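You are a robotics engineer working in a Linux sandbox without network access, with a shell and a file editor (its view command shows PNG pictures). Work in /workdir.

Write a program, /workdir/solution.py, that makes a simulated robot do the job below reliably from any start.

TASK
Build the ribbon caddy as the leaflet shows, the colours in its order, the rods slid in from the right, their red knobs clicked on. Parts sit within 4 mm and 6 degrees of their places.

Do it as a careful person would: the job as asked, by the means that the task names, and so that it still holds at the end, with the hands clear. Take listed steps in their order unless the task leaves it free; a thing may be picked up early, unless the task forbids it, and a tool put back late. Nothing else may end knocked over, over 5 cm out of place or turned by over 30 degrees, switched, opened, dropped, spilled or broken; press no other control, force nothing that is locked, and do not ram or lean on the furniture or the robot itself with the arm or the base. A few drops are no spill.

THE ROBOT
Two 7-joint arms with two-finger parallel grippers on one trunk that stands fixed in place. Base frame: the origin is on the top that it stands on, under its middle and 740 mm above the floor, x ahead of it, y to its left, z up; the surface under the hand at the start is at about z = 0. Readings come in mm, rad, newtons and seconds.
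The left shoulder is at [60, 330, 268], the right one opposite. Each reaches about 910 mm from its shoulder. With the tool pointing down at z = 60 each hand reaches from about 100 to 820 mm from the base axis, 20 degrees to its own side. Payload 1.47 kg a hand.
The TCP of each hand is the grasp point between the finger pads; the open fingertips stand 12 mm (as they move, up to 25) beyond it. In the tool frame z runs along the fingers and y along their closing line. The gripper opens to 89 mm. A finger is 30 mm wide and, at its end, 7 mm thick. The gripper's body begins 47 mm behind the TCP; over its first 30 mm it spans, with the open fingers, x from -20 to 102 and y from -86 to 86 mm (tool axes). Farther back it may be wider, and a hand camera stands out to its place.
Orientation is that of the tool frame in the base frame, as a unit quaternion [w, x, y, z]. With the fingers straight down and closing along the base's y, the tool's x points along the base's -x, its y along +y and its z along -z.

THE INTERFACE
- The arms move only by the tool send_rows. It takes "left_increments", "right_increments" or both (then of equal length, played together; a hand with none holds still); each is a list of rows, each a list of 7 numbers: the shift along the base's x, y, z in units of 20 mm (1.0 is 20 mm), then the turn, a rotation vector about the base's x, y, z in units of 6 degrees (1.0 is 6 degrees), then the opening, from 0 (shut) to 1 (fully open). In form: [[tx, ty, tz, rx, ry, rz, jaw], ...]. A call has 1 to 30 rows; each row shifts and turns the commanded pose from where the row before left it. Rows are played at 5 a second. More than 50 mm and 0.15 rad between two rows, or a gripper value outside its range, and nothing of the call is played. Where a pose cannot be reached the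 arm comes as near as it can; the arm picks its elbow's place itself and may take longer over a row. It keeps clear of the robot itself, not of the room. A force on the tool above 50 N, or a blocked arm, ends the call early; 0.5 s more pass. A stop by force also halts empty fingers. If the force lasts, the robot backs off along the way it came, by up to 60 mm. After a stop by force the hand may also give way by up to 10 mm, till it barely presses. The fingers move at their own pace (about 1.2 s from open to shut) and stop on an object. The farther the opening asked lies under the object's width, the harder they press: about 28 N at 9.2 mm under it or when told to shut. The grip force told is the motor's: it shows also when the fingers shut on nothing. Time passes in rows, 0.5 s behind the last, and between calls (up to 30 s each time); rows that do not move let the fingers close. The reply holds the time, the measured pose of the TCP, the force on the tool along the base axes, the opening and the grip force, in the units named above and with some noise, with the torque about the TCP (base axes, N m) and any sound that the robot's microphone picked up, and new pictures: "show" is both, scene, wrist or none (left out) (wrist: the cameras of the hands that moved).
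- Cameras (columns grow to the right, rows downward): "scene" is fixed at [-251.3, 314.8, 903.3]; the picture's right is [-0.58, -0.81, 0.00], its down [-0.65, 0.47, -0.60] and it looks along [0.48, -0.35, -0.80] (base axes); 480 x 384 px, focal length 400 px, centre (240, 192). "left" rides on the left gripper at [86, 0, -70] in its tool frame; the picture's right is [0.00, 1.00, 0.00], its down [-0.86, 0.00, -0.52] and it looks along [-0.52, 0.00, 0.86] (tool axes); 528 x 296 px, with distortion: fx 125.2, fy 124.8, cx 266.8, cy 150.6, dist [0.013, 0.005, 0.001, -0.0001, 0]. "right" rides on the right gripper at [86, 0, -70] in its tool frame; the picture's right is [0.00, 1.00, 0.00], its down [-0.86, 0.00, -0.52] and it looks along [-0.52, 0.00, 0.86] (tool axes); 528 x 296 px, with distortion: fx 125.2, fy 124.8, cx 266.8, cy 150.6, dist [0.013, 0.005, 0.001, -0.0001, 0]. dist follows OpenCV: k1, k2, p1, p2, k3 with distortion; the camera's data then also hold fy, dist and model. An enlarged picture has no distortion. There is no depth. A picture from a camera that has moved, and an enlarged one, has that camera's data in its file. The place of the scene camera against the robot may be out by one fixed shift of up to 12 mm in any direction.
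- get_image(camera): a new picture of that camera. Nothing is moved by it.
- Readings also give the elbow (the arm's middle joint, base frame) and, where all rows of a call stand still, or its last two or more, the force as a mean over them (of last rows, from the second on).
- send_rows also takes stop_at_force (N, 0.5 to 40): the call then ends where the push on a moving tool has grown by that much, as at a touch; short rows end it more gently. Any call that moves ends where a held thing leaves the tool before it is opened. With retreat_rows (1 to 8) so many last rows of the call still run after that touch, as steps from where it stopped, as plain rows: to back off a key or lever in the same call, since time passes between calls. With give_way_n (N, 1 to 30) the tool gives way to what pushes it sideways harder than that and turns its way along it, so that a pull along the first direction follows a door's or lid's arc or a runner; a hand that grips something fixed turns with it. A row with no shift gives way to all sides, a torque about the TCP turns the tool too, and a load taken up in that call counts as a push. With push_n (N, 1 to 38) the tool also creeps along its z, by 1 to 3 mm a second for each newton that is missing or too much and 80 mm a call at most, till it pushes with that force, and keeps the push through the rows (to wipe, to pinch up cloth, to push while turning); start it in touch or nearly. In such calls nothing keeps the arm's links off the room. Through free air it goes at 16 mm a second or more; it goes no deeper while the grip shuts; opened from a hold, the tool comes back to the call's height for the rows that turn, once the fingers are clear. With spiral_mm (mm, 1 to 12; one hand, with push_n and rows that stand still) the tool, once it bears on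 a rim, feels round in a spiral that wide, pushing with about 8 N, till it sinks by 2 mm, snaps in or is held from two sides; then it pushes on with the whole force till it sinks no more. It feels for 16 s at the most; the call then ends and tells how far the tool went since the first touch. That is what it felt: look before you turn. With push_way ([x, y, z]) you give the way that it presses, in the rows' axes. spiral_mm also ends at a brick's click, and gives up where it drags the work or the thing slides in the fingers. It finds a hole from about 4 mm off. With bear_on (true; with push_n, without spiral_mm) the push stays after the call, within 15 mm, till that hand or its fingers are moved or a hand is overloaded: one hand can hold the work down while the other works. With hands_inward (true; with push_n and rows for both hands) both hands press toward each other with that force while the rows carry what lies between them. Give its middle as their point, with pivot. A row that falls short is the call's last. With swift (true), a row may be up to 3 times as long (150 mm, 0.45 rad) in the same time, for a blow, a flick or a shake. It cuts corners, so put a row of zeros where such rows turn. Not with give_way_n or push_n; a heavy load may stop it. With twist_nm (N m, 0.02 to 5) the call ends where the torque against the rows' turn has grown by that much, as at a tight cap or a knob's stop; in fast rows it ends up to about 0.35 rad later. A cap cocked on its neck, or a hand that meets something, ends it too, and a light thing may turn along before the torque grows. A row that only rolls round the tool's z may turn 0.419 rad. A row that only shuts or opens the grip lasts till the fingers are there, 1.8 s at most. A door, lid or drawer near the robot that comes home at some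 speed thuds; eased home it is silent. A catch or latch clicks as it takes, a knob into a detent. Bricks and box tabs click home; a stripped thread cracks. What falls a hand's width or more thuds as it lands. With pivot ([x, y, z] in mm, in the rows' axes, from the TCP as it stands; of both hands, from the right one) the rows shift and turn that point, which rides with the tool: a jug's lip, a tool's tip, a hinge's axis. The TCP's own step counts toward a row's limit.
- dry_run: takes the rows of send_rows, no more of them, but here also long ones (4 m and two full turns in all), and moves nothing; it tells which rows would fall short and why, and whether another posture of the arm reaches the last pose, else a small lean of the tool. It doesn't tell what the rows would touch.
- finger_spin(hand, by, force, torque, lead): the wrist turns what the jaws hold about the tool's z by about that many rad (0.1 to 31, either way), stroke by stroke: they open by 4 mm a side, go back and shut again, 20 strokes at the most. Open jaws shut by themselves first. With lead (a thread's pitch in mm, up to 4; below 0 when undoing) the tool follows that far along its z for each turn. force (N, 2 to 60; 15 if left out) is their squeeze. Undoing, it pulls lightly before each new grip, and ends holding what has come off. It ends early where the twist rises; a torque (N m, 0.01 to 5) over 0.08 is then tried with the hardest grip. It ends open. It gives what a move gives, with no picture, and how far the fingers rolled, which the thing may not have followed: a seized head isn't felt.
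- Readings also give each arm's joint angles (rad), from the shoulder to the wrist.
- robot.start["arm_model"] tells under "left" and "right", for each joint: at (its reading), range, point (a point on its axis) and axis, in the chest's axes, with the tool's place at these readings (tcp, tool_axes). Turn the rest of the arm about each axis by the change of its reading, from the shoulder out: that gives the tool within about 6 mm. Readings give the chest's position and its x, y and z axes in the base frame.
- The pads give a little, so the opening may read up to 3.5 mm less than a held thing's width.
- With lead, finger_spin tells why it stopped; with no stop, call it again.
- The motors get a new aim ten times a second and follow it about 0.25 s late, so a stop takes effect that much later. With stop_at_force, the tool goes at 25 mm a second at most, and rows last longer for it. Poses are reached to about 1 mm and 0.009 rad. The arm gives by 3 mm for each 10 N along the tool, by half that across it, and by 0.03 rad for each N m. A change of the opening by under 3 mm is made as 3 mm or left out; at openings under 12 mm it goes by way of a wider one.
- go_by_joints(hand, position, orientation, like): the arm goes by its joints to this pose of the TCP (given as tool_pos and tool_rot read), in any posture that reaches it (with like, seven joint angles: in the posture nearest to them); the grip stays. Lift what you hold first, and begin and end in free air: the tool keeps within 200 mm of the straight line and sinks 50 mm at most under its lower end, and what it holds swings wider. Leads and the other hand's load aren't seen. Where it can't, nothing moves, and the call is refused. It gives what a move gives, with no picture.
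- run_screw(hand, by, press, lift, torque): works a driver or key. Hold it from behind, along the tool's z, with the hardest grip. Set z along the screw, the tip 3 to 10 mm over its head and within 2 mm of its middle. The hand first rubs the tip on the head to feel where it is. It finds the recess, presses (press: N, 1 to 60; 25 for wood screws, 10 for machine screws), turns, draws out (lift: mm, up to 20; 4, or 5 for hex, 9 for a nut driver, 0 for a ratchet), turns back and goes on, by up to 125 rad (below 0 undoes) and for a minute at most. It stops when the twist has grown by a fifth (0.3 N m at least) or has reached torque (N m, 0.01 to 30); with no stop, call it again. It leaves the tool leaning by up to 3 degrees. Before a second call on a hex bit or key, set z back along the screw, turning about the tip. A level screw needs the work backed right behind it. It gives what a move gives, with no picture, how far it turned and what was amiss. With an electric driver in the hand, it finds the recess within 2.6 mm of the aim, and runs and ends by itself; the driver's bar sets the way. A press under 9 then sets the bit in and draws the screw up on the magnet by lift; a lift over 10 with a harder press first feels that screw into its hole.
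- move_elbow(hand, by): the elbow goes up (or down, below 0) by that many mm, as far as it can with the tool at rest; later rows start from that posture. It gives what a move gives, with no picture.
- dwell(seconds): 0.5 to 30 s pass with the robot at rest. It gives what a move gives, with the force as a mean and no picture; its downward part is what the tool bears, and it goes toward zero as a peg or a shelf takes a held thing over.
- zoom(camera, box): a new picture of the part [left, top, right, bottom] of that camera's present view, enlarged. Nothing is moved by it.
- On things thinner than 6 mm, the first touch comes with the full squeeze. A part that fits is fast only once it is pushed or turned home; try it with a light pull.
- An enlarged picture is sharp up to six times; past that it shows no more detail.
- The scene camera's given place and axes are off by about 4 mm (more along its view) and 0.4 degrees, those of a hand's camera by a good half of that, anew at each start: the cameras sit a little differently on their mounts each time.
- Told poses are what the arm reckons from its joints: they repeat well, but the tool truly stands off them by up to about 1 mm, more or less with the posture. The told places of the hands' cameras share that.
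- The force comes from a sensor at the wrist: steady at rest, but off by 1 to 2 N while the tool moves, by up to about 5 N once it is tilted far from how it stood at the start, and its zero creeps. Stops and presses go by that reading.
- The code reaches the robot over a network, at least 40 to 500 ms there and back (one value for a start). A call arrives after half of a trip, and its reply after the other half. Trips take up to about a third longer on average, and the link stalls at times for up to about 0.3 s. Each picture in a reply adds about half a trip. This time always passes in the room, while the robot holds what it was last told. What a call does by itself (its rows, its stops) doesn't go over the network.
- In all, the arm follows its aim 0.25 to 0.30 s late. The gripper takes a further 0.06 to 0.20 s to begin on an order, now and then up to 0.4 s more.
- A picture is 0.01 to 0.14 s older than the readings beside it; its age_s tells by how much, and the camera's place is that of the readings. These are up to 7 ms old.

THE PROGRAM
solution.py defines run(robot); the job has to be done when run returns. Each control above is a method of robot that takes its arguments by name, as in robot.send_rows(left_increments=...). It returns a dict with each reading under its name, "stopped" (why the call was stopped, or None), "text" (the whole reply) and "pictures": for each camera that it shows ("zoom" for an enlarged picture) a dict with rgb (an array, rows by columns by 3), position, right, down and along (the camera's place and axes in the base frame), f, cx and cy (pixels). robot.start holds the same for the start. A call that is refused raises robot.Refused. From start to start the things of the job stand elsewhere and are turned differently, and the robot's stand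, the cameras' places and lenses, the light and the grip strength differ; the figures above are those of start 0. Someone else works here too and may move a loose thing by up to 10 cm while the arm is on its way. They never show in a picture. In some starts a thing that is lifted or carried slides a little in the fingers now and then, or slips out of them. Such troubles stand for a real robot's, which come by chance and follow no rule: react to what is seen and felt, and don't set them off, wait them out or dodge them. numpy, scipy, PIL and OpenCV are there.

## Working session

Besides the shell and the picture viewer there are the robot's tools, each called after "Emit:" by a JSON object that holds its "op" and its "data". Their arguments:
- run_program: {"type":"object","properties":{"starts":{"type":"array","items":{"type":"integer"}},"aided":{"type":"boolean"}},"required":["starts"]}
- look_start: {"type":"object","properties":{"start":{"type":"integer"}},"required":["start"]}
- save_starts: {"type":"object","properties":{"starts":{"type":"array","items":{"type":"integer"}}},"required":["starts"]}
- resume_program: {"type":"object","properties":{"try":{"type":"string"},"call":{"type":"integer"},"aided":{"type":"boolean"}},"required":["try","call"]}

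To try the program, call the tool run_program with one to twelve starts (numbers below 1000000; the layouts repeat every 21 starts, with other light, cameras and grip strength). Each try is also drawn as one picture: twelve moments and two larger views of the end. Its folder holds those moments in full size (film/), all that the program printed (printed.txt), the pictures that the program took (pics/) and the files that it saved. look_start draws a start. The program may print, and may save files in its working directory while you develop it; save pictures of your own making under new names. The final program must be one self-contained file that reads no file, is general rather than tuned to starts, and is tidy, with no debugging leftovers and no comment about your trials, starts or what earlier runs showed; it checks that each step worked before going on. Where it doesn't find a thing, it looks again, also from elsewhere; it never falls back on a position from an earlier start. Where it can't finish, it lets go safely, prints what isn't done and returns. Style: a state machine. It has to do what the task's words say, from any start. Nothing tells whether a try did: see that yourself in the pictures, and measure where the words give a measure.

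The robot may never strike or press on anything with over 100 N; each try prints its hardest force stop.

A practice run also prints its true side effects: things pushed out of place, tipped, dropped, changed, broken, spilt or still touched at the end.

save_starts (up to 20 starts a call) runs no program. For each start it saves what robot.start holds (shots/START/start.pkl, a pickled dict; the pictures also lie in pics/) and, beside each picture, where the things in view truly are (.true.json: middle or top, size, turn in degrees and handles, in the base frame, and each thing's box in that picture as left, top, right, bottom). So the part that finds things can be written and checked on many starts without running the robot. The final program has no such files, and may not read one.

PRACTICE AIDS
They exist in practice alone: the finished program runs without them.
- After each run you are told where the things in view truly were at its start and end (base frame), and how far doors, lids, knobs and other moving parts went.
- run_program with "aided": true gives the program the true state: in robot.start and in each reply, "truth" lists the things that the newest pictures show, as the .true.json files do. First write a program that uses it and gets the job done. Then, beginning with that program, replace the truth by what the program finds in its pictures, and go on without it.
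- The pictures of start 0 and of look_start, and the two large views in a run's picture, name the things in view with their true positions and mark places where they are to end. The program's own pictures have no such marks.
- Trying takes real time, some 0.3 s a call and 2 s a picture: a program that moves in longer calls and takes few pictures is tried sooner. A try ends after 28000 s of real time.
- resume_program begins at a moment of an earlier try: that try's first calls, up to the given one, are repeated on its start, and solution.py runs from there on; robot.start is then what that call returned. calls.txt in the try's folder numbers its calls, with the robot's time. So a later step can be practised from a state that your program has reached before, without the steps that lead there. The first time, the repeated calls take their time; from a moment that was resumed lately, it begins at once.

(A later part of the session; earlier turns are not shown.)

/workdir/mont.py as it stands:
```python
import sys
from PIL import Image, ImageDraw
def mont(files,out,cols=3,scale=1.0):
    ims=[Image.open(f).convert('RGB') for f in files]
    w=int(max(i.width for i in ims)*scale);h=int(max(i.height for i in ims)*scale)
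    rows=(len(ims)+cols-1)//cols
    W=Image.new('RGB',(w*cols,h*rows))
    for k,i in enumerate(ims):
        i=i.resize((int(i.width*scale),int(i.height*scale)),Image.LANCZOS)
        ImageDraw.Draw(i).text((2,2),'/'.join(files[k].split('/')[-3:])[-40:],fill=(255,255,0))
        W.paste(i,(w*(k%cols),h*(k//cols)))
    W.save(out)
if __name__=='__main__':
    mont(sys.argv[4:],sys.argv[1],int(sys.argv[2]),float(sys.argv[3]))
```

Emit:
{"op": "run_program", "data": {"starts": [66,67,71,72,73,79,81,82], "aided": true}}

```text
start 66: the program ran to its end; ended at 952 s after 592 calls; force stops 0; side effects: none; picture: runs/047_start66/film.png
truly, at the start (base frame, mm): caddy base middle [192.0, 129.0, 20.0], turned -179.0 degrees; end panel middle [150.0, -57.0, 40.0], turned 17.0 degrees; slotted bar middle [403.0, 301.0, 12.0], turned -86.0 degrees; end panel middle [164.0, -103.0, 40.0], turned 17.0 degrees; slotted bar middle [452.0, 370.0, 12.0], turned -84.0 degrees; satin ribbon reel middle [330.0, 385.0, 31.0], turned 173.0 degrees; satin ribbon reel middle [241.0, 400.0, 31.0], turned 177.0 degrees; satin ribbon reel middle [319.0, 297.0, 31.0], turned 173.0 degrees; satin ribbon reel middle [245.0, 488.0, 31.0], turned 177.0 degrees; satin ribbon reel middle [340.0, 472.0, 31.0], turned 173.0 degrees; satin ribbon reel middle [239.0, 356.0, 31.0], turned 177.0 degrees; satin ribbon reel middle [325.0, 341.0, 31.0], turned 173.0 degrees; satin ribbon reel middle [243.0, 444.0, 31.0], turned 177.0 degrees; satin ribbon reel middle [335.0, 428.0, 31.0], turned 173.0 degrees; satin ribbon reel middle [237.0, 312.0, 31.0], turned 177.0 degrees; reel rod middle [394.0, -121.0, 17.0], turned -166.0 degrees
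truly, at the end (base frame, mm): caddy base middle [254.0, 132.0, 20.0], turned -90.0 degrees; end panel middle [255.0, 240.0, 46.0], turned 180.0 degrees; slotted bar middle [403.0, 301.0, 12.0], turned -86.0 degrees; end panel middle [254.0, 23.0, 46.0], turned 0.0 degrees; slotted bar middle [452.0, 370.0, 12.0], turned -84.0 degrees; satin ribbon reel middle [215.0, 208.0, 51.0], turned 180.0 degrees; satin ribbon reel middle [215.0, 169.0, 51.0], turned 0.0 degrees; satin ribbon reel middle [215.0, 133.0, 51.0], turned 0.0 degrees; satin ribbon reel middle [214.0, 93.0, 51.0], turned 0.0 degrees; satin ribbon reel middle [214.0, 56.0, 51.0], turned 180.0 degrees; satin ribbon reel middle [293.0, 207.0, 51.0], turned 0.0 degrees; satin ribbon reel middle [293.0, 170.0, 51.0], turned 0.0 degrees; satin ribbon reel middle [293.0, 132.0, 51.0], turned 0.0 degrees; satin ribbon reel middle [292.0, 94.0, 51.0], turned 0.0 degrees; satin ribbon reel middle [292.0, 55.0, 51.0], turned 0.0 degrees; reel rod middle [293.0, 129.0, 52.0], turned 180.0 degrees
GRASP: the black reel is not where it had been seen
ALIGN: the rod has slid in the fingers
CHOOSE: there is no place to put the rod
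CHOOSE: there is no place to put the rod
CHOOSE: there is no place to put the rod
CHOOSE: there is no place to put the rod
CHOOSE: there is no place to put the rod
CHOOSE: there is no place to put the rod
CHOOSE: there is no place to put the rod
CHOOSE: there is no place to put the rod
CHOOSE: there is no place to put the rod
CHOOSE: there is no place to put the rod
CHOOSE: there is no place to put the rod
Not done: front rod, back knob, front knob, back bar, front bar.

start 67: the program ran to its end; ended at 1330 s after 762 calls; force stops 0; side effects: none; picture: runs/047_start67/film.png
truly, at the start (base frame, mm): caddy base middle [252.0, -131.0, 20.0], turned 89.0 degrees; end panel middle [260.0, -377.0, 40.0], turned -20.0 degrees; slotted bar middle [421.0, 198.0, 12.0], turned -94.0 degrees; end panel middle [243.0, -422.0, 40.0], turned -20.0 degrees; slotted bar middle [476.0, 133.0, 12.0], turned -82.0 degrees; satin ribbon reel middle [306.0, 204.0, 31.0], turned -180.0 degrees; satin ribbon reel middle [178.0, 140.0, 31.0], turned -179.0 degrees; satin ribbon reel middle [306.0, 116.0, 31.0], turned -180.0 degrees; satin ribbon reel middle [176.0, 228.0, 31.0], turned -179.0 degrees; satin ribbon reel middle [306.0, 292.0, 31.0], turned -180.0 degrees; satin ribbon reel middle [179.0, 96.0, 31.0], turned -179.0 degrees; satin ribbon reel middle [306.0, 160.0, 31.0], turned -180.0 degrees; satin ribbon reel middle [177.0, 184.0, 31.0], turned -179.0 degrees; satin ribbon reel middle [306.0, 248.0, 31.0], turned -180.0 degrees; satin ribbon reel middle [180.0, 52.0, 31.0], turned -179.0 degrees; reel rod middle [411.0, -345.0, 17.0], turned 176.0 degrees
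truly, at the end (base frame, mm): caddy base middle [317.0, -80.0, 20.0], turned -97.0 degrees; end panel middle [330.0, 28.0, 46.0], turned -7.0 degrees; slotted bar middle [236.0, -71.0, 40.0], turned -97.0 degrees; end panel middle [303.0, -189.0, 46.0], turned -7.0 degrees; slotted bar middle [396.0, -90.0, 40.0], turned -97.0 degrees; satin ribbon reel middle [287.0, -1.0, 51.0], turned -7.0 degrees; satin ribbon reel middle [283.0, -37.0, 51.0], turned -7.0 degrees; satin ribbon reel middle [278.0, -75.0, 51.0], turned 173.0 degrees; satin ribbon reel middle [273.0, -114.0, 51.0], turned 170.0 degrees; satin ribbon reel middle [269.0, -150.0, 51.0], turned -7.0 degrees; satin ribbon reel middle [365.0, -10.0, 51.0], turned -7.0 degrees; satin ribbon reel middle [360.0, -46.0, 51.0], turned -7.0 degrees; satin ribbon reel middle [356.0, -84.0, 51.0], turned -7.0 degrees; satin ribbon reel middle [351.0, -123.0, 51.0], turned 173.0 degrees; satin ribbon reel middle [346.0, -160.0, 51.0], turned -7.0 degrees; reel rod middle [355.0, -88.0, 52.0], turned 173.0 degrees
The ribbon caddy is built.

start 71: the program ran to its end; ended at 1647 s after 809 calls; force stops 0; side effects: none; picture: runs/047_start71/film.png
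truly, at the start (base frame, mm): caddy base middle [228.0, 85.0, 20.0], turned -98.0 degrees; end panel middle [221.0, -108.0, 40.0], turned 3.0 degrees; slotted bar middle [406.0, 186.0, 12.0], turned -95.0 degrees; end panel middle [223.0, -156.0, 40.0], turned 3.0 degrees; slotted bar middle [506.0, 483.0, 12.0], turned 156.0 degrees; satin ribbon reel middle [320.0, 370.0, 31.0], turned 180.0 degrees; satin ribbon reel middle [201.0, 371.0, 31.0], turned -157.0 degrees; satin ribbon reel middle [320.0, 282.0, 31.0], turned 180.0 degrees; satin ribbon reel middle [167.0, 452.0, 31.0], turned -157.0 degrees; satin ribbon reel middle [320.0, 458.0, 31.0], turned 180.0 degrees; satin ribbon reel middle [219.0, 331.0, 31.0], turned -157.0 degrees; satin ribbon reel middle [320.0, 326.0, 31.0], turned 180.0 degrees; satin ribbon reel middle [184.0, 412.0, 31.0], turned -157.0 degrees; satin ribbon reel middle [320.0, 414.0, 31.0], turned 180.0 degrees; satin ribbon reel middle [236.0, 290.0, 31.0], turned -157.0 degrees; reel rod middle [405.0, -198.0, 17.0], turned 173.0 degrees
truly, at the end (base frame, mm): caddy base middle [263.0, 110.0, 20.0], turned -91.0 degrees; end panel middle [265.0, 219.0, 46.0], turned -1.0 degrees; slotted bar middle [343.0, 108.0, 40.0], turned -91.0 degrees; end panel middle [261.0, 1.0, 46.0], turned 179.0 degrees; slotted bar middle [183.0, 112.0, 40.0], turned 89.0 degrees; satin ribbon reel middle [226.0, 187.0, 51.0], turned 179.0 degrees; satin ribbon reel middle [225.0, 149.0, 51.0], turned -1.0 degrees; satin ribbon reel middle [224.0, 111.0, 51.0], turned 179.0 degrees; satin ribbon reel middle [223.0, 72.0, 51.0], turned -1.0 degrees; satin ribbon reel middle [222.0, 35.0, 51.0], turned -1.0 degrees; satin ribbon reel middle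 [303.0, 186.0, 51.0], turned 179.0 degrees; satin ribbon reel middle [303.0, 147.0, 51.0], turned 179.0 degrees; satin ribbon reel middle [302.0, 110.0, 51.0], turned 179.0 degrees; satin ribbon reel middle [301.0, 70.0, 51.0], turned -1.0 degrees; satin ribbon reel middle [300.0, 32.0, 51.0], turned -1.0 degrees; reel rod middle [302.0, 105.0, 52.0], turned 179.0 degrees
LOWER: the end panel stopped 13 mm short
LOWER: the left hand could not reach its aim
LOWER: the left hand could not reach its aim
ALIGN: the slotted bar has slid in the fingers
The ribbon caddy is built.

start 72: the program ran to its end; ended at 1707 s after 873 calls; force stops 0; side effects: none; picture: runs/047_start72/film.png
truly, at the start (base frame, mm): caddy base middle [293.0, -97.0, 20.0], turned -174.0 degrees; end panel middle [295.0, -317.0, 40.0], turned 0.0 degrees; slotted bar middle [420.0, 160.0, 12.0], turned -90.0 degrees; end panel middle [296.0, -365.0, 40.0], turned 0.0 degrees; slotted bar middle [465.0, 265.0, 12.0], turned -87.0 degrees; satin ribbon reel middle [359.0, 181.0, 31.0], turned -177.0 degrees; satin ribbon reel middle [212.0, 175.0, 31.0], turned 166.0 degrees; satin ribbon reel middle [363.0, 93.0, 31.0], turned -177.0 degrees; satin ribbon reel middle [234.0, 260.0, 31.0], turned 166.0 degrees; satin ribbon reel middle [354.0, 269.0, 31.0], turned -177.0 degrees; satin ribbon reel middle [201.0, 132.0, 31.0], turned 166.0 degrees; satin ribbon reel middle [361.0, 137.0, 31.0], turned -177.0 degrees; satin ribbon reel middle [223.0, 217.0, 31.0], turned 166.0 degrees; satin ribbon reel middle [356.0, 225.0, 31.0], turned -177.0 degrees; satin ribbon reel middle [190.0, 90.0, 31.0], turned 166.0 degrees; reel rod middle [422.0, -394.0, 17.0],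 turned -179.0 degrees
truly, at the end (base frame, mm): caddy base middle [283.0, -107.0, 20.0], turned -90.0 degrees; end panel middle [284.0, 2.0, 46.0], turned 0.0 degrees; slotted bar middle [363.0, -108.0, 40.0], turned -91.0 degrees; end panel middle [282.0, -216.0, 46.0], turned -1.0 degrees; slotted bar middle [203.0, -106.0, 40.0], turned -91.0 degrees; satin ribbon reel middle [244.0, -29.0, 51.0], turned 180.0 degrees; satin ribbon reel middle [244.0, -68.0, 51.0], turned 0.0 degrees; satin ribbon reel middle [244.0, -107.0, 51.0], turned 136.0 degrees; satin ribbon reel middle [244.0, -145.0, 51.0], turned 0.0 degrees; satin ribbon reel middle [243.0, -184.0, 51.0], turned 0.0 degrees; satin ribbon reel middle [322.0, -32.0, 51.0], turned 0.0 degrees; satin ribbon reel middle [322.0, -68.0, 51.0], turned 0.0 degrees; satin ribbon reel middle [322.0, -107.0, 51.0], turned 0.0 degrees; satin ribbon reel middle [321.0, -146.0, 51.0], turned 0.0 degrees; satin ribbon reel middle [321.0, -184.0, 51.0], turned 180.0 degrees; reel rod middle [322.0, -110.0, 52.0], turned 179.0 degrees
APPROACH: the base is not where it had been seen
The back bar no longer seems to sit well.
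The ribbon caddy is built.

start 73: the program ran to its end; ended at 1409 s after 737 calls; force stops 0; side effects: none; picture: runs/047_start73/film.png
truly, at the start (base frame, mm): caddy base middle [204.0, 71.0, 20.0], turned -109.0 degrees; end panel middle [286.0, -146.0, 40.0], turned -3.0 degrees; slotted bar middle [420.0, 360.0, 12.0], turned -90.0 degrees; end panel middle [284.0, -194.0, 40.0], turned -3.0 degrees; slotted bar middle [478.0, 339.0, 12.0], turned -95.0 degrees; satin ribbon reel middle [351.0, 387.0, 31.0], turned -177.0 degrees; satin ribbon reel middle [192.0, 380.0, 31.0], turned -164.0 degrees; satin ribbon reel middle [356.0, 299.0, 31.0], turned -177.0 degrees; satin ribbon reel middle [168.0, 464.0, 31.0], turned -164.0 degrees; satin ribbon reel middle [347.0, 475.0, 31.0], turned -177.0 degrees; satin ribbon reel middle [205.0, 337.0, 31.0], turned -164.0 degrees; satin ribbon reel middle [354.0, 343.0, 31.0], turned -177.0 degrees; satin ribbon reel middle [180.0, 422.0, 31.0], turned -164.0 degrees; satin ribbon reel middle [349.0, 431.0, 31.0], turned -177.0 degrees; satin ribbon reel middle [217.0, 295.0, 31.0], turned -164.0 degrees; reel rod middle [417.0, -187.0, 17.0], turned 179.0 degrees
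truly, at the end (base frame, mm): caddy base middle [275.0, 70.0, 20.0], turned -90.0 degrees; end panel middle [276.0, 179.0, 46.0], turned 0.0 degrees; slotted bar middle [196.0, 70.0, 40.0], turned -90.0 degrees; end panel middle [275.0, -39.0, 46.0], turned 0.0 degrees; slotted bar middle [356.0, 71.0, 40.0], turned -90.0 degrees; satin ribbon reel middle [236.0, 147.0, 51.0], turned 0.0 degrees; satin ribbon reel middle [236.0, 109.0, 51.0], turned 180.0 degrees; satin ribbon reel middle [236.0, 71.0, 51.0], turned 180.0 degrees; satin ribbon reel middle [236.0, 32.0, 51.0], turned 1.0 degrees; satin ribbon reel middle [236.0, -7.0, 51.0], turned 0.0 degrees; satin ribbon reel middle [314.0, 146.0, 51.0], turned 0.0 degrees; satin ribbon reel middle [314.0, 109.0, 51.0], turned 0.0 degrees; satin ribbon reel middle [314.0, 71.0, 51.0], turned 0.0 degrees; satin ribbon reel middle [314.0, 31.0, 51.0], turned 0.0 degrees; satin ribbon reel middle [314.0, -7.0, 51.0], turned 0.0 degrees; reel rod middle [314.0, 67.0, 52.0], turned 0.0 degrees
The ribbon caddy is built.

start 79: the program ran to its end; ended at 1208 s after 733 calls; force stops 0; side effects: none; picture: runs/047_start79/film.png
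truly, at the start (base frame, mm): caddy base middle [236.0, 122.0, 20.0], turned -3.0 degrees; end panel middle [226.0, -74.0, 40.0], turned -26.0 degrees; slotted bar middle [161.0, 422.0, 12.0], turned -88.0 degrees; end panel middle [205.0, -117.0, 40.0], turned -26.0 degrees; slotted bar middle [507.0, 528.0, 12.0], turned -164.0 degrees; satin ribbon reel middle [335.0, 359.0, 31.0], turned 175.0 degrees; satin ribbon reel middle [240.0, 517.0, 31.0], turned 179.0 degrees; satin ribbon reel middle [328.0, 272.0, 31.0], turned 175.0 degrees; satin ribbon reel middle [242.0, 605.0, 31.0], turned 179.0 degrees; satin ribbon reel middle [343.0, 447.0, 31.0], turned 175.0 degrees; satin ribbon reel middle [239.0, 473.0, 31.0], turned 179.0 degrees; satin ribbon reel middle [332.0, 316.0, 31.0], turned 175.0 degrees; satin ribbon reel middle [241.0, 561.0, 31.0], turned 179.0 degrees; satin ribbon reel middle [339.0, 403.0, 31.0], turned 175.0 degrees; satin ribbon reel middle [238.0, 429.0, 31.0], turned 179.0 degrees; reel rod middle [409.0, -133.0, 17.0], turned -171.0 degrees
truly, at the end (base frame, mm): caddy base middle [285.0, 110.0, 20.0], turned -97.0 degrees; end panel middle [298.0, 218.0, 46.0], turned -7.0 degrees; slotted bar middle [364.0, 100.0, 40.0], turned 83.0 degrees; end panel middle [272.0, 1.0, 46.0], turned -7.0 degrees; slotted bar middle [205.0, 119.0, 40.0], turned 83.0 degrees; satin ribbon reel middle [255.0, 190.0, 51.0], turned -7.0 degrees; satin ribbon reel middle [251.0, 153.0, 51.0], turned -7.0 degrees; satin ribbon reel middle [246.0, 116.0, 51.0], turned 173.0 degrees; satin ribbon reel middle [242.0, 76.0, 51.0], turned 173.0 degrees; satin ribbon reel middle [237.0, 38.0, 51.0], turned -7.0 degrees; satin ribbon reel middle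 [333.0, 180.0, 51.0], turned -7.0 degrees; satin ribbon reel middle [328.0, 144.0, 51.0], turned -7.0 degrees; satin ribbon reel middle [324.0, 106.0, 51.0], turned -7.0 degrees; satin ribbon reel middle [319.0, 67.0, 51.0], turned -7.0 degrees; satin ribbon reel middle [314.0, 29.0, 51.0], turned -7.0 degrees; reel rod middle [323.0, 102.0, 52.0], turned -7.0 degrees
The ribbon caddy is built.

start 81: the program ran to its end; ended at 1293 s after 730 calls; force stops 0; side effects: none; picture: runs/047_start81/film.png
truly, at the start (base frame, mm): caddy base middle [256.0, 175.0, 20.0], turned 177.0 degrees; end panel middle [149.0, -54.0, 40.0], turned 15.0 degrees; slotted bar middle [391.0, 589.0, 12.0], turned -88.0 degrees; end panel middle [161.0, -101.0, 40.0], turned 15.0 degrees; slotted bar middle [475.0, 512.0, 12.0], turned -87.0 degrees; satin ribbon reel middle [300.0, 463.0, 31.0], turned 174.0 degrees; satin ribbon reel middle [174.0, 419.0, 31.0], turned -166.0 degrees; satin ribbon reel middle [290.0, 375.0, 31.0], turned 174.0 degrees; satin ribbon reel middle [153.0, 505.0, 31.0], turned -166.0 degrees; satin ribbon reel middle [309.0, 550.0, 31.0], turned 174.0 degrees; satin ribbon reel middle [185.0, 376.0, 31.0], turned -166.0 degrees; satin ribbon reel middle [295.0, 419.0, 31.0], turned 174.0 degrees; satin ribbon reel middle [164.0, 462.0, 31.0], turned -166.0 degrees; satin ribbon reel middle [304.0, 506.0, 31.0], turned 174.0 degrees; satin ribbon reel middle [195.0, 334.0, 31.0], turned -166.0 degrees; reel rod middle [420.0, -77.0, 17.0], turned 179.0 degrees
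truly, at the end (base frame, mm): caddy base middle [274.0, 150.0, 20.0], turned -90.0 degrees; end panel middle [274.0, 259.0, 46.0], turned 0.0 degrees; slotted bar middle [195.0, 150.0, 40.0], turned 90.0 degrees; end panel middle [275.0, 41.0, 46.0], turned 0.0 degrees; slotted bar middle [355.0, 150.0, 40.0], turned -90.0 degrees; satin ribbon reel middle [235.0, 225.0, 51.0], turned 0.0 degrees; satin ribbon reel middle [235.0, 189.0, 51.0], turned 0.0 degrees; satin ribbon reel middle [236.0, 151.0, 51.0], turned -180.0 degrees; satin ribbon reel middle [236.0, 112.0, 51.0], turned 1.0 degrees; satin ribbon reel middle [235.0, 73.0, 51.0], turned -180.0 degrees; satin ribbon reel middle [313.0, 226.0, 51.0], turned -180.0 degrees; satin ribbon reel middle [313.0, 189.0, 51.0], turned 0.0 degrees; satin ribbon reel middle [313.0, 150.0, 51.0], turned 0.0 degrees; satin ribbon reel middle [313.0, 112.0, 51.0], turned -180.0 degrees; satin ribbon reel middle [313.0, 74.0, 51.0], turned 0.0 degrees; reel rod middle [314.0, 147.0, 52.0], turned -180.0 degrees
The ribbon caddy is built.

start 82: the program ran to its end; ended at 1819 s after 951 calls; force stops 0; side effects: none; picture: runs/047_start82/film.png
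truly, at the start (base frame, mm): caddy base middle [222.0, -124.0, 20.0], turned -159.0 degrees; end panel middle [234.0, -360.0, 40.0], turned 10.0 degrees; slotted bar middle [496.0, 351.0, 12.0], turned 166.0 degrees; end panel middle [243.0, -407.0, 40.0], turned 10.0 degrees; slotted bar middle [475.0, 136.0, 12.0], turned 89.0 degrees; satin ribbon reel middle [385.0, 166.0, 31.0], turned 172.0 degrees; satin ribbon reel middle [119.0, 153.0, 31.0], turned -154.0 degrees; satin ribbon reel middle [373.0, 79.0, 31.0], turned 172.0 degrees; satin ribbon reel middle [80.0, 232.0, 31.0], turned -154.0 degrees; satin ribbon reel middle [397.0, 253.0, 31.0], turned 172.0 degrees; satin ribbon reel middle [138.0, 113.0, 31.0], turned -154.0 degrees; satin ribbon reel middle [379.0, 122.0, 31.0], turned 172.0 degrees; satin ribbon reel middle [391.0, 209.0, 31.0], turned 172.0 degrees; satin ribbon reel middle [158.0, 74.0, 31.0], turned -154.0 degrees; reel rod middle [405.0, -434.0, 17.0], turned -170.0 degrees; reel rod middle [460.0, -424.0, 17.0], turned -170.0 degrees
truly, at the end (base frame, mm): caddy base middle [339.0, -118.0, 20.0], turned -90.0 degrees; end panel middle [339.0, -9.0, 46.0], turned 0.0 degrees; slotted bar middle [259.0, -118.0, 40.0], turned 90.0 degrees; end panel middle [339.0, -227.0, 46.0], turned 180.0 degrees; slotted bar middle [419.0, -118.0, 40.0], turned 90.0 degrees; satin ribbon reel middle [300.0, -41.0, 51.0], turned 0.0 degrees; satin ribbon reel middle [300.0, -79.0, 51.0], turned 0.0 degrees; satin ribbon reel middle [300.0, -117.0, 52.0], turned -138.0 degrees; satin ribbon reel middle [299.0, -156.0, 51.0], turned -3.0 degrees; satin ribbon reel middle [299.0, -195.0, 51.0], turned 0.0 degrees; satin ribbon reel middle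 [378.0, -43.0, 51.0], turned 180.0 degrees; satin ribbon reel middle [378.0, -79.0, 51.0], turned 180.0 degrees; satin ribbon reel middle [378.0, -119.0, 51.0], turned 180.0 degrees; satin ribbon reel middle [378.0, -156.0, 51.0], turned 180.0 degrees; satin ribbon reel middle [377.0, -195.0, 51.0], turned 0.0 degrees; reel rod middle [378.0, -121.0, 52.0], turned 180.0 degrees
SET_DOWN: the base slipped out of the fingers
GRASP: the end panel slipped out of the fingers
The ribbon caddy is built.
```

```bash
cd /workdir; grep -n -B22 -A8 '!! ALIGN' runs/047_start66/log.txt | cut -c1-260; tail -22 runs/047_start66/log.txt | cut -c1-200; ls runs/047_start66/*.pkl | grep '/s0' | tail -30 | tr '\n' ' '
```

```text
291-[525 834s] SLIDE_ROD
292-[538 858s] PUSH_ROD
293-   feel right 5 N short -0.2 off [ 0.26  0.05  0.19  0.16 -0.   -0.1 ] F [-1.   0.3 -0.5] M [-0.04 -0.17  0.  ] w 0.0
294-[547 880s] VERIFY
295-   measure base 0.97 [-3.53 -2.9  -1.92  0.05 -0.03  0.16] part 1.00 fill 1.00 [-0.71 -1.79  3.34  0.13 -1.52 -0.78] rel [117.96  39.83  57.67] lean [ 0.  -0.8] d [113, 114]
296-   truth reel rod [-0.78  0.15 -1.04] 180.0 90
297-[549 880s] REVIEW
298-   measure base 0.94 [ 0.47 -0.18  0.86 -0.05 -0.05  0.01] part 0.93 fill 0.43 [ 0.29  0.86  1.36 -0.01 -0.43  0.35] rel [114.87  39.99  52.93] lean [-0.1 -0.1] d [115, 116]
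299-   truth reel rod [-0.69  1.14 -0.53] 180.0 90
300-[556 889s] CHOOSE
301-  PLAN rod [ 446. -106.   16.] -> front rod [215.  16.  53.] right grip 0 slant 0/15 [0.23 0.24 0.   2.4  0.   0.49 1.56] [1.02 0.05 0.   2.5  0.33 0.75 2.34]
302-[556 889s] APPROACH
303-   confirm rod 0.81 fill 0.87 [-1.71 -0.83 -0.02 -0.   -0.    0.11] d 117
304-   confirm rod 0.83 fill 0.91 [ 0.14  0.25 -0.01 -0.    0.   -0.04] d 118
305-[561 898s] GRASP
306-   feel right 8 N short -0.2 off [ 1.36 -0.01  0.18  0.09 -0.07 -0.15] F [-1.4  0.4 -0.5] M [-0.05 -0.23  0.  ] w 38.1
307-   confirm rod 0.90 fill 0.70 [-0.4  -0.04  0.03  0.   -0.   -0.02] d 119
308-[566 906s] CARRY
309-[567 908s] ALIGN
310-   confirm base 0.89 fill 0.81 [-0.56  0.01  0.14  0.    0.    0.09] d 120
311-   feel right 6 N short 0.8 off [-0.51  0.55 -0.7  -0.07  0.11  0.24] F [-0.9 -0.2 -0.2] M [ 0.02 -0.16  0.01] w 23.6
312-   measure base 0.93 [ 0.16 -0.15  0.12  0.04 -0.03 -0.11] part 0.92 fill 0.74 [-0.15 -0.02 -0.15 -0.01  0.04  0.03] rel [381.29 -39.79  57.12] lean [ 0.2 -0.2] d [121, 122, 123, 124, 125]
313:  !! ALIGN the rod has slid in the fingers
314-[578 919s] RECOVER
315-[580 925s] CHOOSE
316-  !! CHOOSE there is no place to put the rod
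317-[580 925s] RECOVER
318-[580 925s] CHOOSE
319-  !! CHOOSE there is no place to put the rod
320-[580 925s] RECOVER
321-[580 925s] CHOOSE
[580 925s] RECOVER
[580 925s] CHOOSE
  !! CHOOSE there is no place to put the rod
[580 925s] RECOVER
[580 925s] CHOOSE
  !! CHOOSE there is no place to put the rod
[580 925s] RECOVER
[580 925s] CHOOSE
  !! CHOOSE there is no place to put the rod
[580 925s] RECOVER
[580 925s] CHOOSE
  !! CHOOSE there is no place to put the rod
[580 925s] RECOVER
[580 925s] CHOOSE
  !! CHOOSE there is no place to put the rod
[580 925s] RECOVER
[580 925s] CHOOSE
  !! CHOOSE there is no place to put the rod
[580 925s] RECOVER
[580 925s] FINISH
   feel right 10 N short 20.0 off [ -0.38   4.48 -19.46  -0.08  -0.08  -0.01] F [-1.   0.   0.5] M [ 0.01 -0.11  0.03] w 23.6
END 586 952.2 missing ['front rod', 'back knob', 'front knob', 'back bar', 'front bar']
runs/047_start66/s0174_ALIGN.pkl runs/047_start66/s0184_CHOOSE.pkl runs/047_start66/s0195_ALIGN.pkl runs/047_start66/s0208_CHOOSE.pkl runs/047_start66/s0228_ALIGN.pkl runs/047_start66/s0241_CHOOSE.pkl runs/047_start66/s0252_ALIGN.pkl runs/047_start66/s0265_CHOOSE.pkl runs/047_start66/s0274_RECOVER.pkl runs/047_start66/s0322_FIND_PARTS.pkl runs/047_start66/s0328_CHOOSE.pkl runs/047_start66/s0346_ALIGN.pkl runs/047_start66/s0359_CHOOSE.pkl runs/047_start66/s0374_ALIGN.pkl runs/047_start66/s0387_CHOOSE.pkl runs/047_start66/s0407_ALIGN.pkl runs/047_start66/s0420_CHOOSE.pkl runs/047_start66/s0434_ALIGN.pkl runs/047_start66/s0447_CHOOSE.pkl runs/047_start66/s0461_ALIGN.pkl runs/047_start66/s0474_CHOOSE.pkl runs/047_start66/s0487_ALIGN.pkl runs/047_start66/s0500_CHOOSE.pkl runs/047_start66/s0514_ALIGN.pkl runs/047_start66/s0538_PUSH_ROD.pkl runs/047_start66/s0556_CHOOSE.pkl runs/047_start66/s0567_ALIGN.pkl runs/047_start66/s0578_RECOVER.pkl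 runs/047_start66/s0580_CHOOSE.pkl runs/047_start66/s0580_RECOVER.pkl 
```

```bash
cd /workdir && grep -n -B14 -A3 '!! LOWER' runs/047_start71/log.txt | cut -c1-330
```

```text
61-   confirm end panel 0.99 fill 1.00 [ 0.22  0.02 -0.16  0.   -0.   -0.1 ] d 14
62-[132 291s] GRASP
63-   feel left 8 N short -0.1 off [-0.49  0.01  0.07 -0.34 -0.24 -0.07] F [-0.4 -0.2  0.3] M [ 0.01 -0.08  0.  ] w 27.6
64-   confirm end panel 0.99 fill 1.00 [-0.09 -0.11 -0.01 -0.   -0.    0.14] d 15
65-[137 302s] CARRY
66-[138 304s] ALIGN
67-   confirm base 0.90 fill 0.98 [-14.91  -0.49  -0.     0.    -0.    -0.12] d 16
68-   feel left 6 N short 0.7 off [-0.39  0.98 -0.71  0.1   0.03  0.21] F [-0.4 -0.6 -0.3] M [ 0.07 -0.09  0.02] w 12.0
69-   measure base 0.68 [ 0.47  0.6   0.42 -0.07 -0.01 -0.03] part 1.00 fill 1.00 [-0.04  0.81 -0.14  0.07 -0.01 -0.07] rel [123.99  -0.52  44.17] lean [-0.2] d [17, 18]
70-[144 315s] LOWER
71-   feel left 5 N short 17.2 off [  0.4    0.29 -17.18  -0.    -0.34  -0.11] F [-0.5 -0.9  1.2] M [-0.04 -0.1   0.06] w 12.0
72-   feel left 5 N short 17.2 off [ -0.3    0.4  -17.18   0.46  -0.    -0.  ] F [-0.5 -1.4  0.8] M [ 0.01 -0.12  0.06] w 12.0
73-   TEXT 152 send_rows  ['the left tool went since the first touch: [-2.8, -0.4, -0.3]']
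74-   feel left 5 N short 16.6 off [  0.2   -0.04 -16.57  -0.11   0.    -0.  ] F [-0.8 -3.5 -0.2] M [-0.08 -0.07  0.19] w 12.0
75:  !! LOWER the end panel stopped 13 mm short
76-[154 347s] RECOVER
77-[155 350s] CHOOSE
78-[155 350s] CARRY
79-[156 351s] ALIGN
80-   confirm base 0.91 fill 0.98 [-7.43 -0.58 -0.02 -0.   -0.   -0.55] d 19
81-   feel left 6 N short 0.3 off [ 0.52 -0.88 -0.27 -0.08  0.18  0.03] F [-0.5 -0.5 -0.4] M [ 0.05 -0.1  -0.01] w 12.0
82-   measure base 0.73 [-1.7   0.78  0.24  0.01  0.09  0.08] part 0.98 fill 1.00 [ 0.05  0.19  1.68 -0.07  0.02  0.02] rel [117.61   1.24  45.84] lean [-0.7] d [20, 21]
83-[162 360s] LOWER
84:  !! LOWER the left hand could not reach its aim
85-[164 364s] RECOVER
86-[166 369s] CHOOSE
87-[166 369s] CARRY
88-[167 374s] ALIGN
89-   confirm base 0.91 fill 0.97 [-5.78 -2.47  0.    0.   -0.   -0.32] d 22
90-   feel left 6 N short 0.6 off [-0.32  0.39 -0.64 -0.4  -0.    0.4 ] F [-0.6 -0.9 -0.4] M [ 0.11 -0.09  0.  ] w 12.0
91-   measure base 0.64 [-1.28  0.39  0.51  0.    0.01 -0.04] part 1.00 fill 0.99 [ 0.19 -0.12  1.27  0.13 -0.1   0.09] rel [114.41   3.81  46.92] lean [-1.] d [23, 24]
92-[173 381s] LOWER
93:  !! LOWER the left hand could not reach its aim
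94-[175 386s] RECOVER
95-[177 390s] CHOOSE
96-[177 390s] CARRY
```

```bash
cd /workdir && sed -n 22,60p runs/047_start71/log.txt | cut -c1-230; sed -n 96,112p runs/047_start71/log.txt | cut -c1-230; python3 mont.py /tmp/m.png 2 0.7 runs/047_start71/d016.jpg runs/047_start71/d017.jpg runs/047_start71/d018.jpg runs/047_start71/d011.jpg
```

```text
   find knob 14 0.74 [ 267. -217.   11.] s0 | 0.04 [305. 355.  11.] s0
   find black reel 14 0.96 [238. 292.  31.] s0 | 0.21 [ 276. -128.   31.] s0
   cpu 44
[70 111s] CHOOSE
[70 111s] CHOOSE_SITE
   cpu 40
  PLAN base [229.  85.  22.] -> spot [265.  90.   0.] left grip 2 slant 0/0 [ 0.88 -0.09  0.    2.76 -0.    0.47 -0.84] [ 0.78 -0.04  0.    2.71 -0.    0.48 -0.79]
[78 158s] APPROACH
   confirm base 1.00 fill 0.99 [ 0.33 -0.3  -0.    0.    0.   -0.02] d 1
   confirm base 1.00 fill 0.97 [-0.56 -0.01 -0.09  0.    0.   -0.03] d 2
[84 198s] GRASP
   feel left 8 N short 0.3 off [ 0.9  -0.48 -0.33 -0.26 -0.22 -0.2 ] F [ 0.2 -0.2 -0.3] M [0.01 0.01 0.  ] w 62.0
   confirm base 0.88 fill 0.91 [ 0.01 -0.13 -0.06  0.    0.    0.03] d 3
[89 208s] CARRY
[90 210s] SET_DOWN
   feel left 11 N short 11.7 off [  0.43  -0.21 -11.7   -0.01   0.15  -0.15] F [-0.5  0.5 -5.9] M [ 0.12 -0.43 -0.01] w 52.0
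   confirm base 1.00 fill 0.98 [ 1.    0.43 -0.03  0.    0.   -0.06] d 4
[95 221s] CHOOSE
  PLAN end panel [ 222. -107.   41.] -> left panel [266. 198.  12.] right grip 0 slant 0/0 [ 0.94 -0.34  0.    2.92  0.    0.56  0.89] [1.2  0.51 0.   1.82 0.   0.81 1.2 ]
[95 221s] APPROACH
   confirm end panel 1.00 fill 1.00 [ 0.05 -0.92 -0.11  0.    0.    0.15] d 5
   confirm end panel 1.00 fill 1.00 [ 0.17  0.28 -0.11  0.    0.   -0.04] d 6
[102 234s] GRASP
   feel right 8 N short 0.8 off [-0.68  0.31 -0.76 -0.   -0.    0.14] F [-0.4  0.7  0. ] M [-0.1  -0.06  0.  ] w 28.0
   confirm end panel 0.99 fill 1.00 [ 0.21 -0.18 -0.13  0.    0.   -0.09] d 7
[107 245s] CARRY
[110 252s] ALIGN
   confirm base 0.91 fill 0.98 [-0.8  -0.18 -0.   -0.    0.    0.1 ] d 8
   feel right 6 N short -0.9 off [-1.14  0.19  0.87 -0.34  0.   -0.33] F [-0.4  0.5 -0.5] M [-0.06 -0.06  0.01] w 12.0
   measure base 0.99 [ 0.88  0.19 -0.44  0.04  0.01 -0.03] part 1.00 fill 1.00 [ 0.16  0.12  0.74  0.19 -0.06  0.14] rel [-108.83   -0.94   43.73] lean [] d [9, 10]
[116 262s] LOWER
   feel right 5 N short 4.7 off [-0.36 -0.47 -4.73  0.12  0.46  0.23] F [-0.5  0.   0.7] M [-0.04 -0.06  0.  ] w 12.0
[123 276s] VERIFY
   measure base 1.00 [-0.19  0.01 -0.06  0.04  0.01  0.04] part 1.00 fill 1.00 [-0.69 -0.14  0.82  0.14  0.43  0.02] rel [-109.51   -0.07   12.86] lean [] d [11, 12]
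   truth end panel [-1.28 -0.1   0.51] 0.0 0
[125 276s] CHOOSE
  PLAN end panel [ 225. -155.   41.] -> right panel [266. -20.  11.] left grip 0 slant 0/0 [ 1.24  0.37  0.    2.07 -0.    0.71  1.3 ] [ 1.04  0.07  0.    2.47 -0.    0.6   1.04]
[125 276s] APPROACH
   confirm end panel 1.00 fill 1.00 [ 0.71 -0.2  -0.14  0.   -0.    0.49] d 13
[177 390s] CARRY
[180 404s] SET_DOWN
   feel left 5 N short 13.6 off [  0.26  -0.05 -13.56   0.28  -0.3    0.07] F [-0.1 -0.5  0.5] M [ 0.05 -0.08 -0.01] w 12.0
   confirm end panel 1.00 fill 1.00 [-0.88  0.47  0.01  0.   -0.   -0.34] d 25
[185 414s] CHOOSE
  PLAN end panel [ 329. -160.   34.] -> right panel [262.  11.  12.] right grip 0 slant 0/0 [ 0.56 -0.15  0.    2.78  0.    0.51  2.14] [1.04 0.04 0.   2.51 0.   0.59 1.05]
[185 414s] APPROACH
   confirm end panel 0.99 fill 1.00 [-0.14  0.23  0.13  0.   -0.    0.14] d 26
   confirm end panel 1.00 fill 1.00 [-0.34 -0.13  0.14  0.   -0.    0.04] d 27
[193 429s] GRASP
   feel right 8 N short -0.7 off [ 0.37  0.84  0.67 -0.08  0.08 -0.17] F [ 0.2 -0.3 -0.1] M [0.05 0.02 0.  ] w 28.0
   confirm end panel 1.00 fill 1.00 [ 0.17 -0.51  0.03 -0.   -0.   -0.03] d 28
[198 440s] CARRY
[199 442s] ALIGN
   confirm base 0.99 fill 0.98 [10.83 -0.42 -0.39  0.   -0.   -0.11] d 29
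   feel right 6 N short -0.0 off [ 0.02 -0.73  0.05 -0.02 -0.33 -0.08] F [ 0.2  0.  -1.2] M [-0.01  0.03  0.  ] w 12.0
   measure base 0.97 [ 0.09 -0.1   0.34  0.14  0.01 -0.02] part 0.98 fill 1.00 [ 0.1   0.07  0.03  0.05 -0.02  0.07] rel [97.97  1.14 44.16] lean [-0.] d [30, 31]
```

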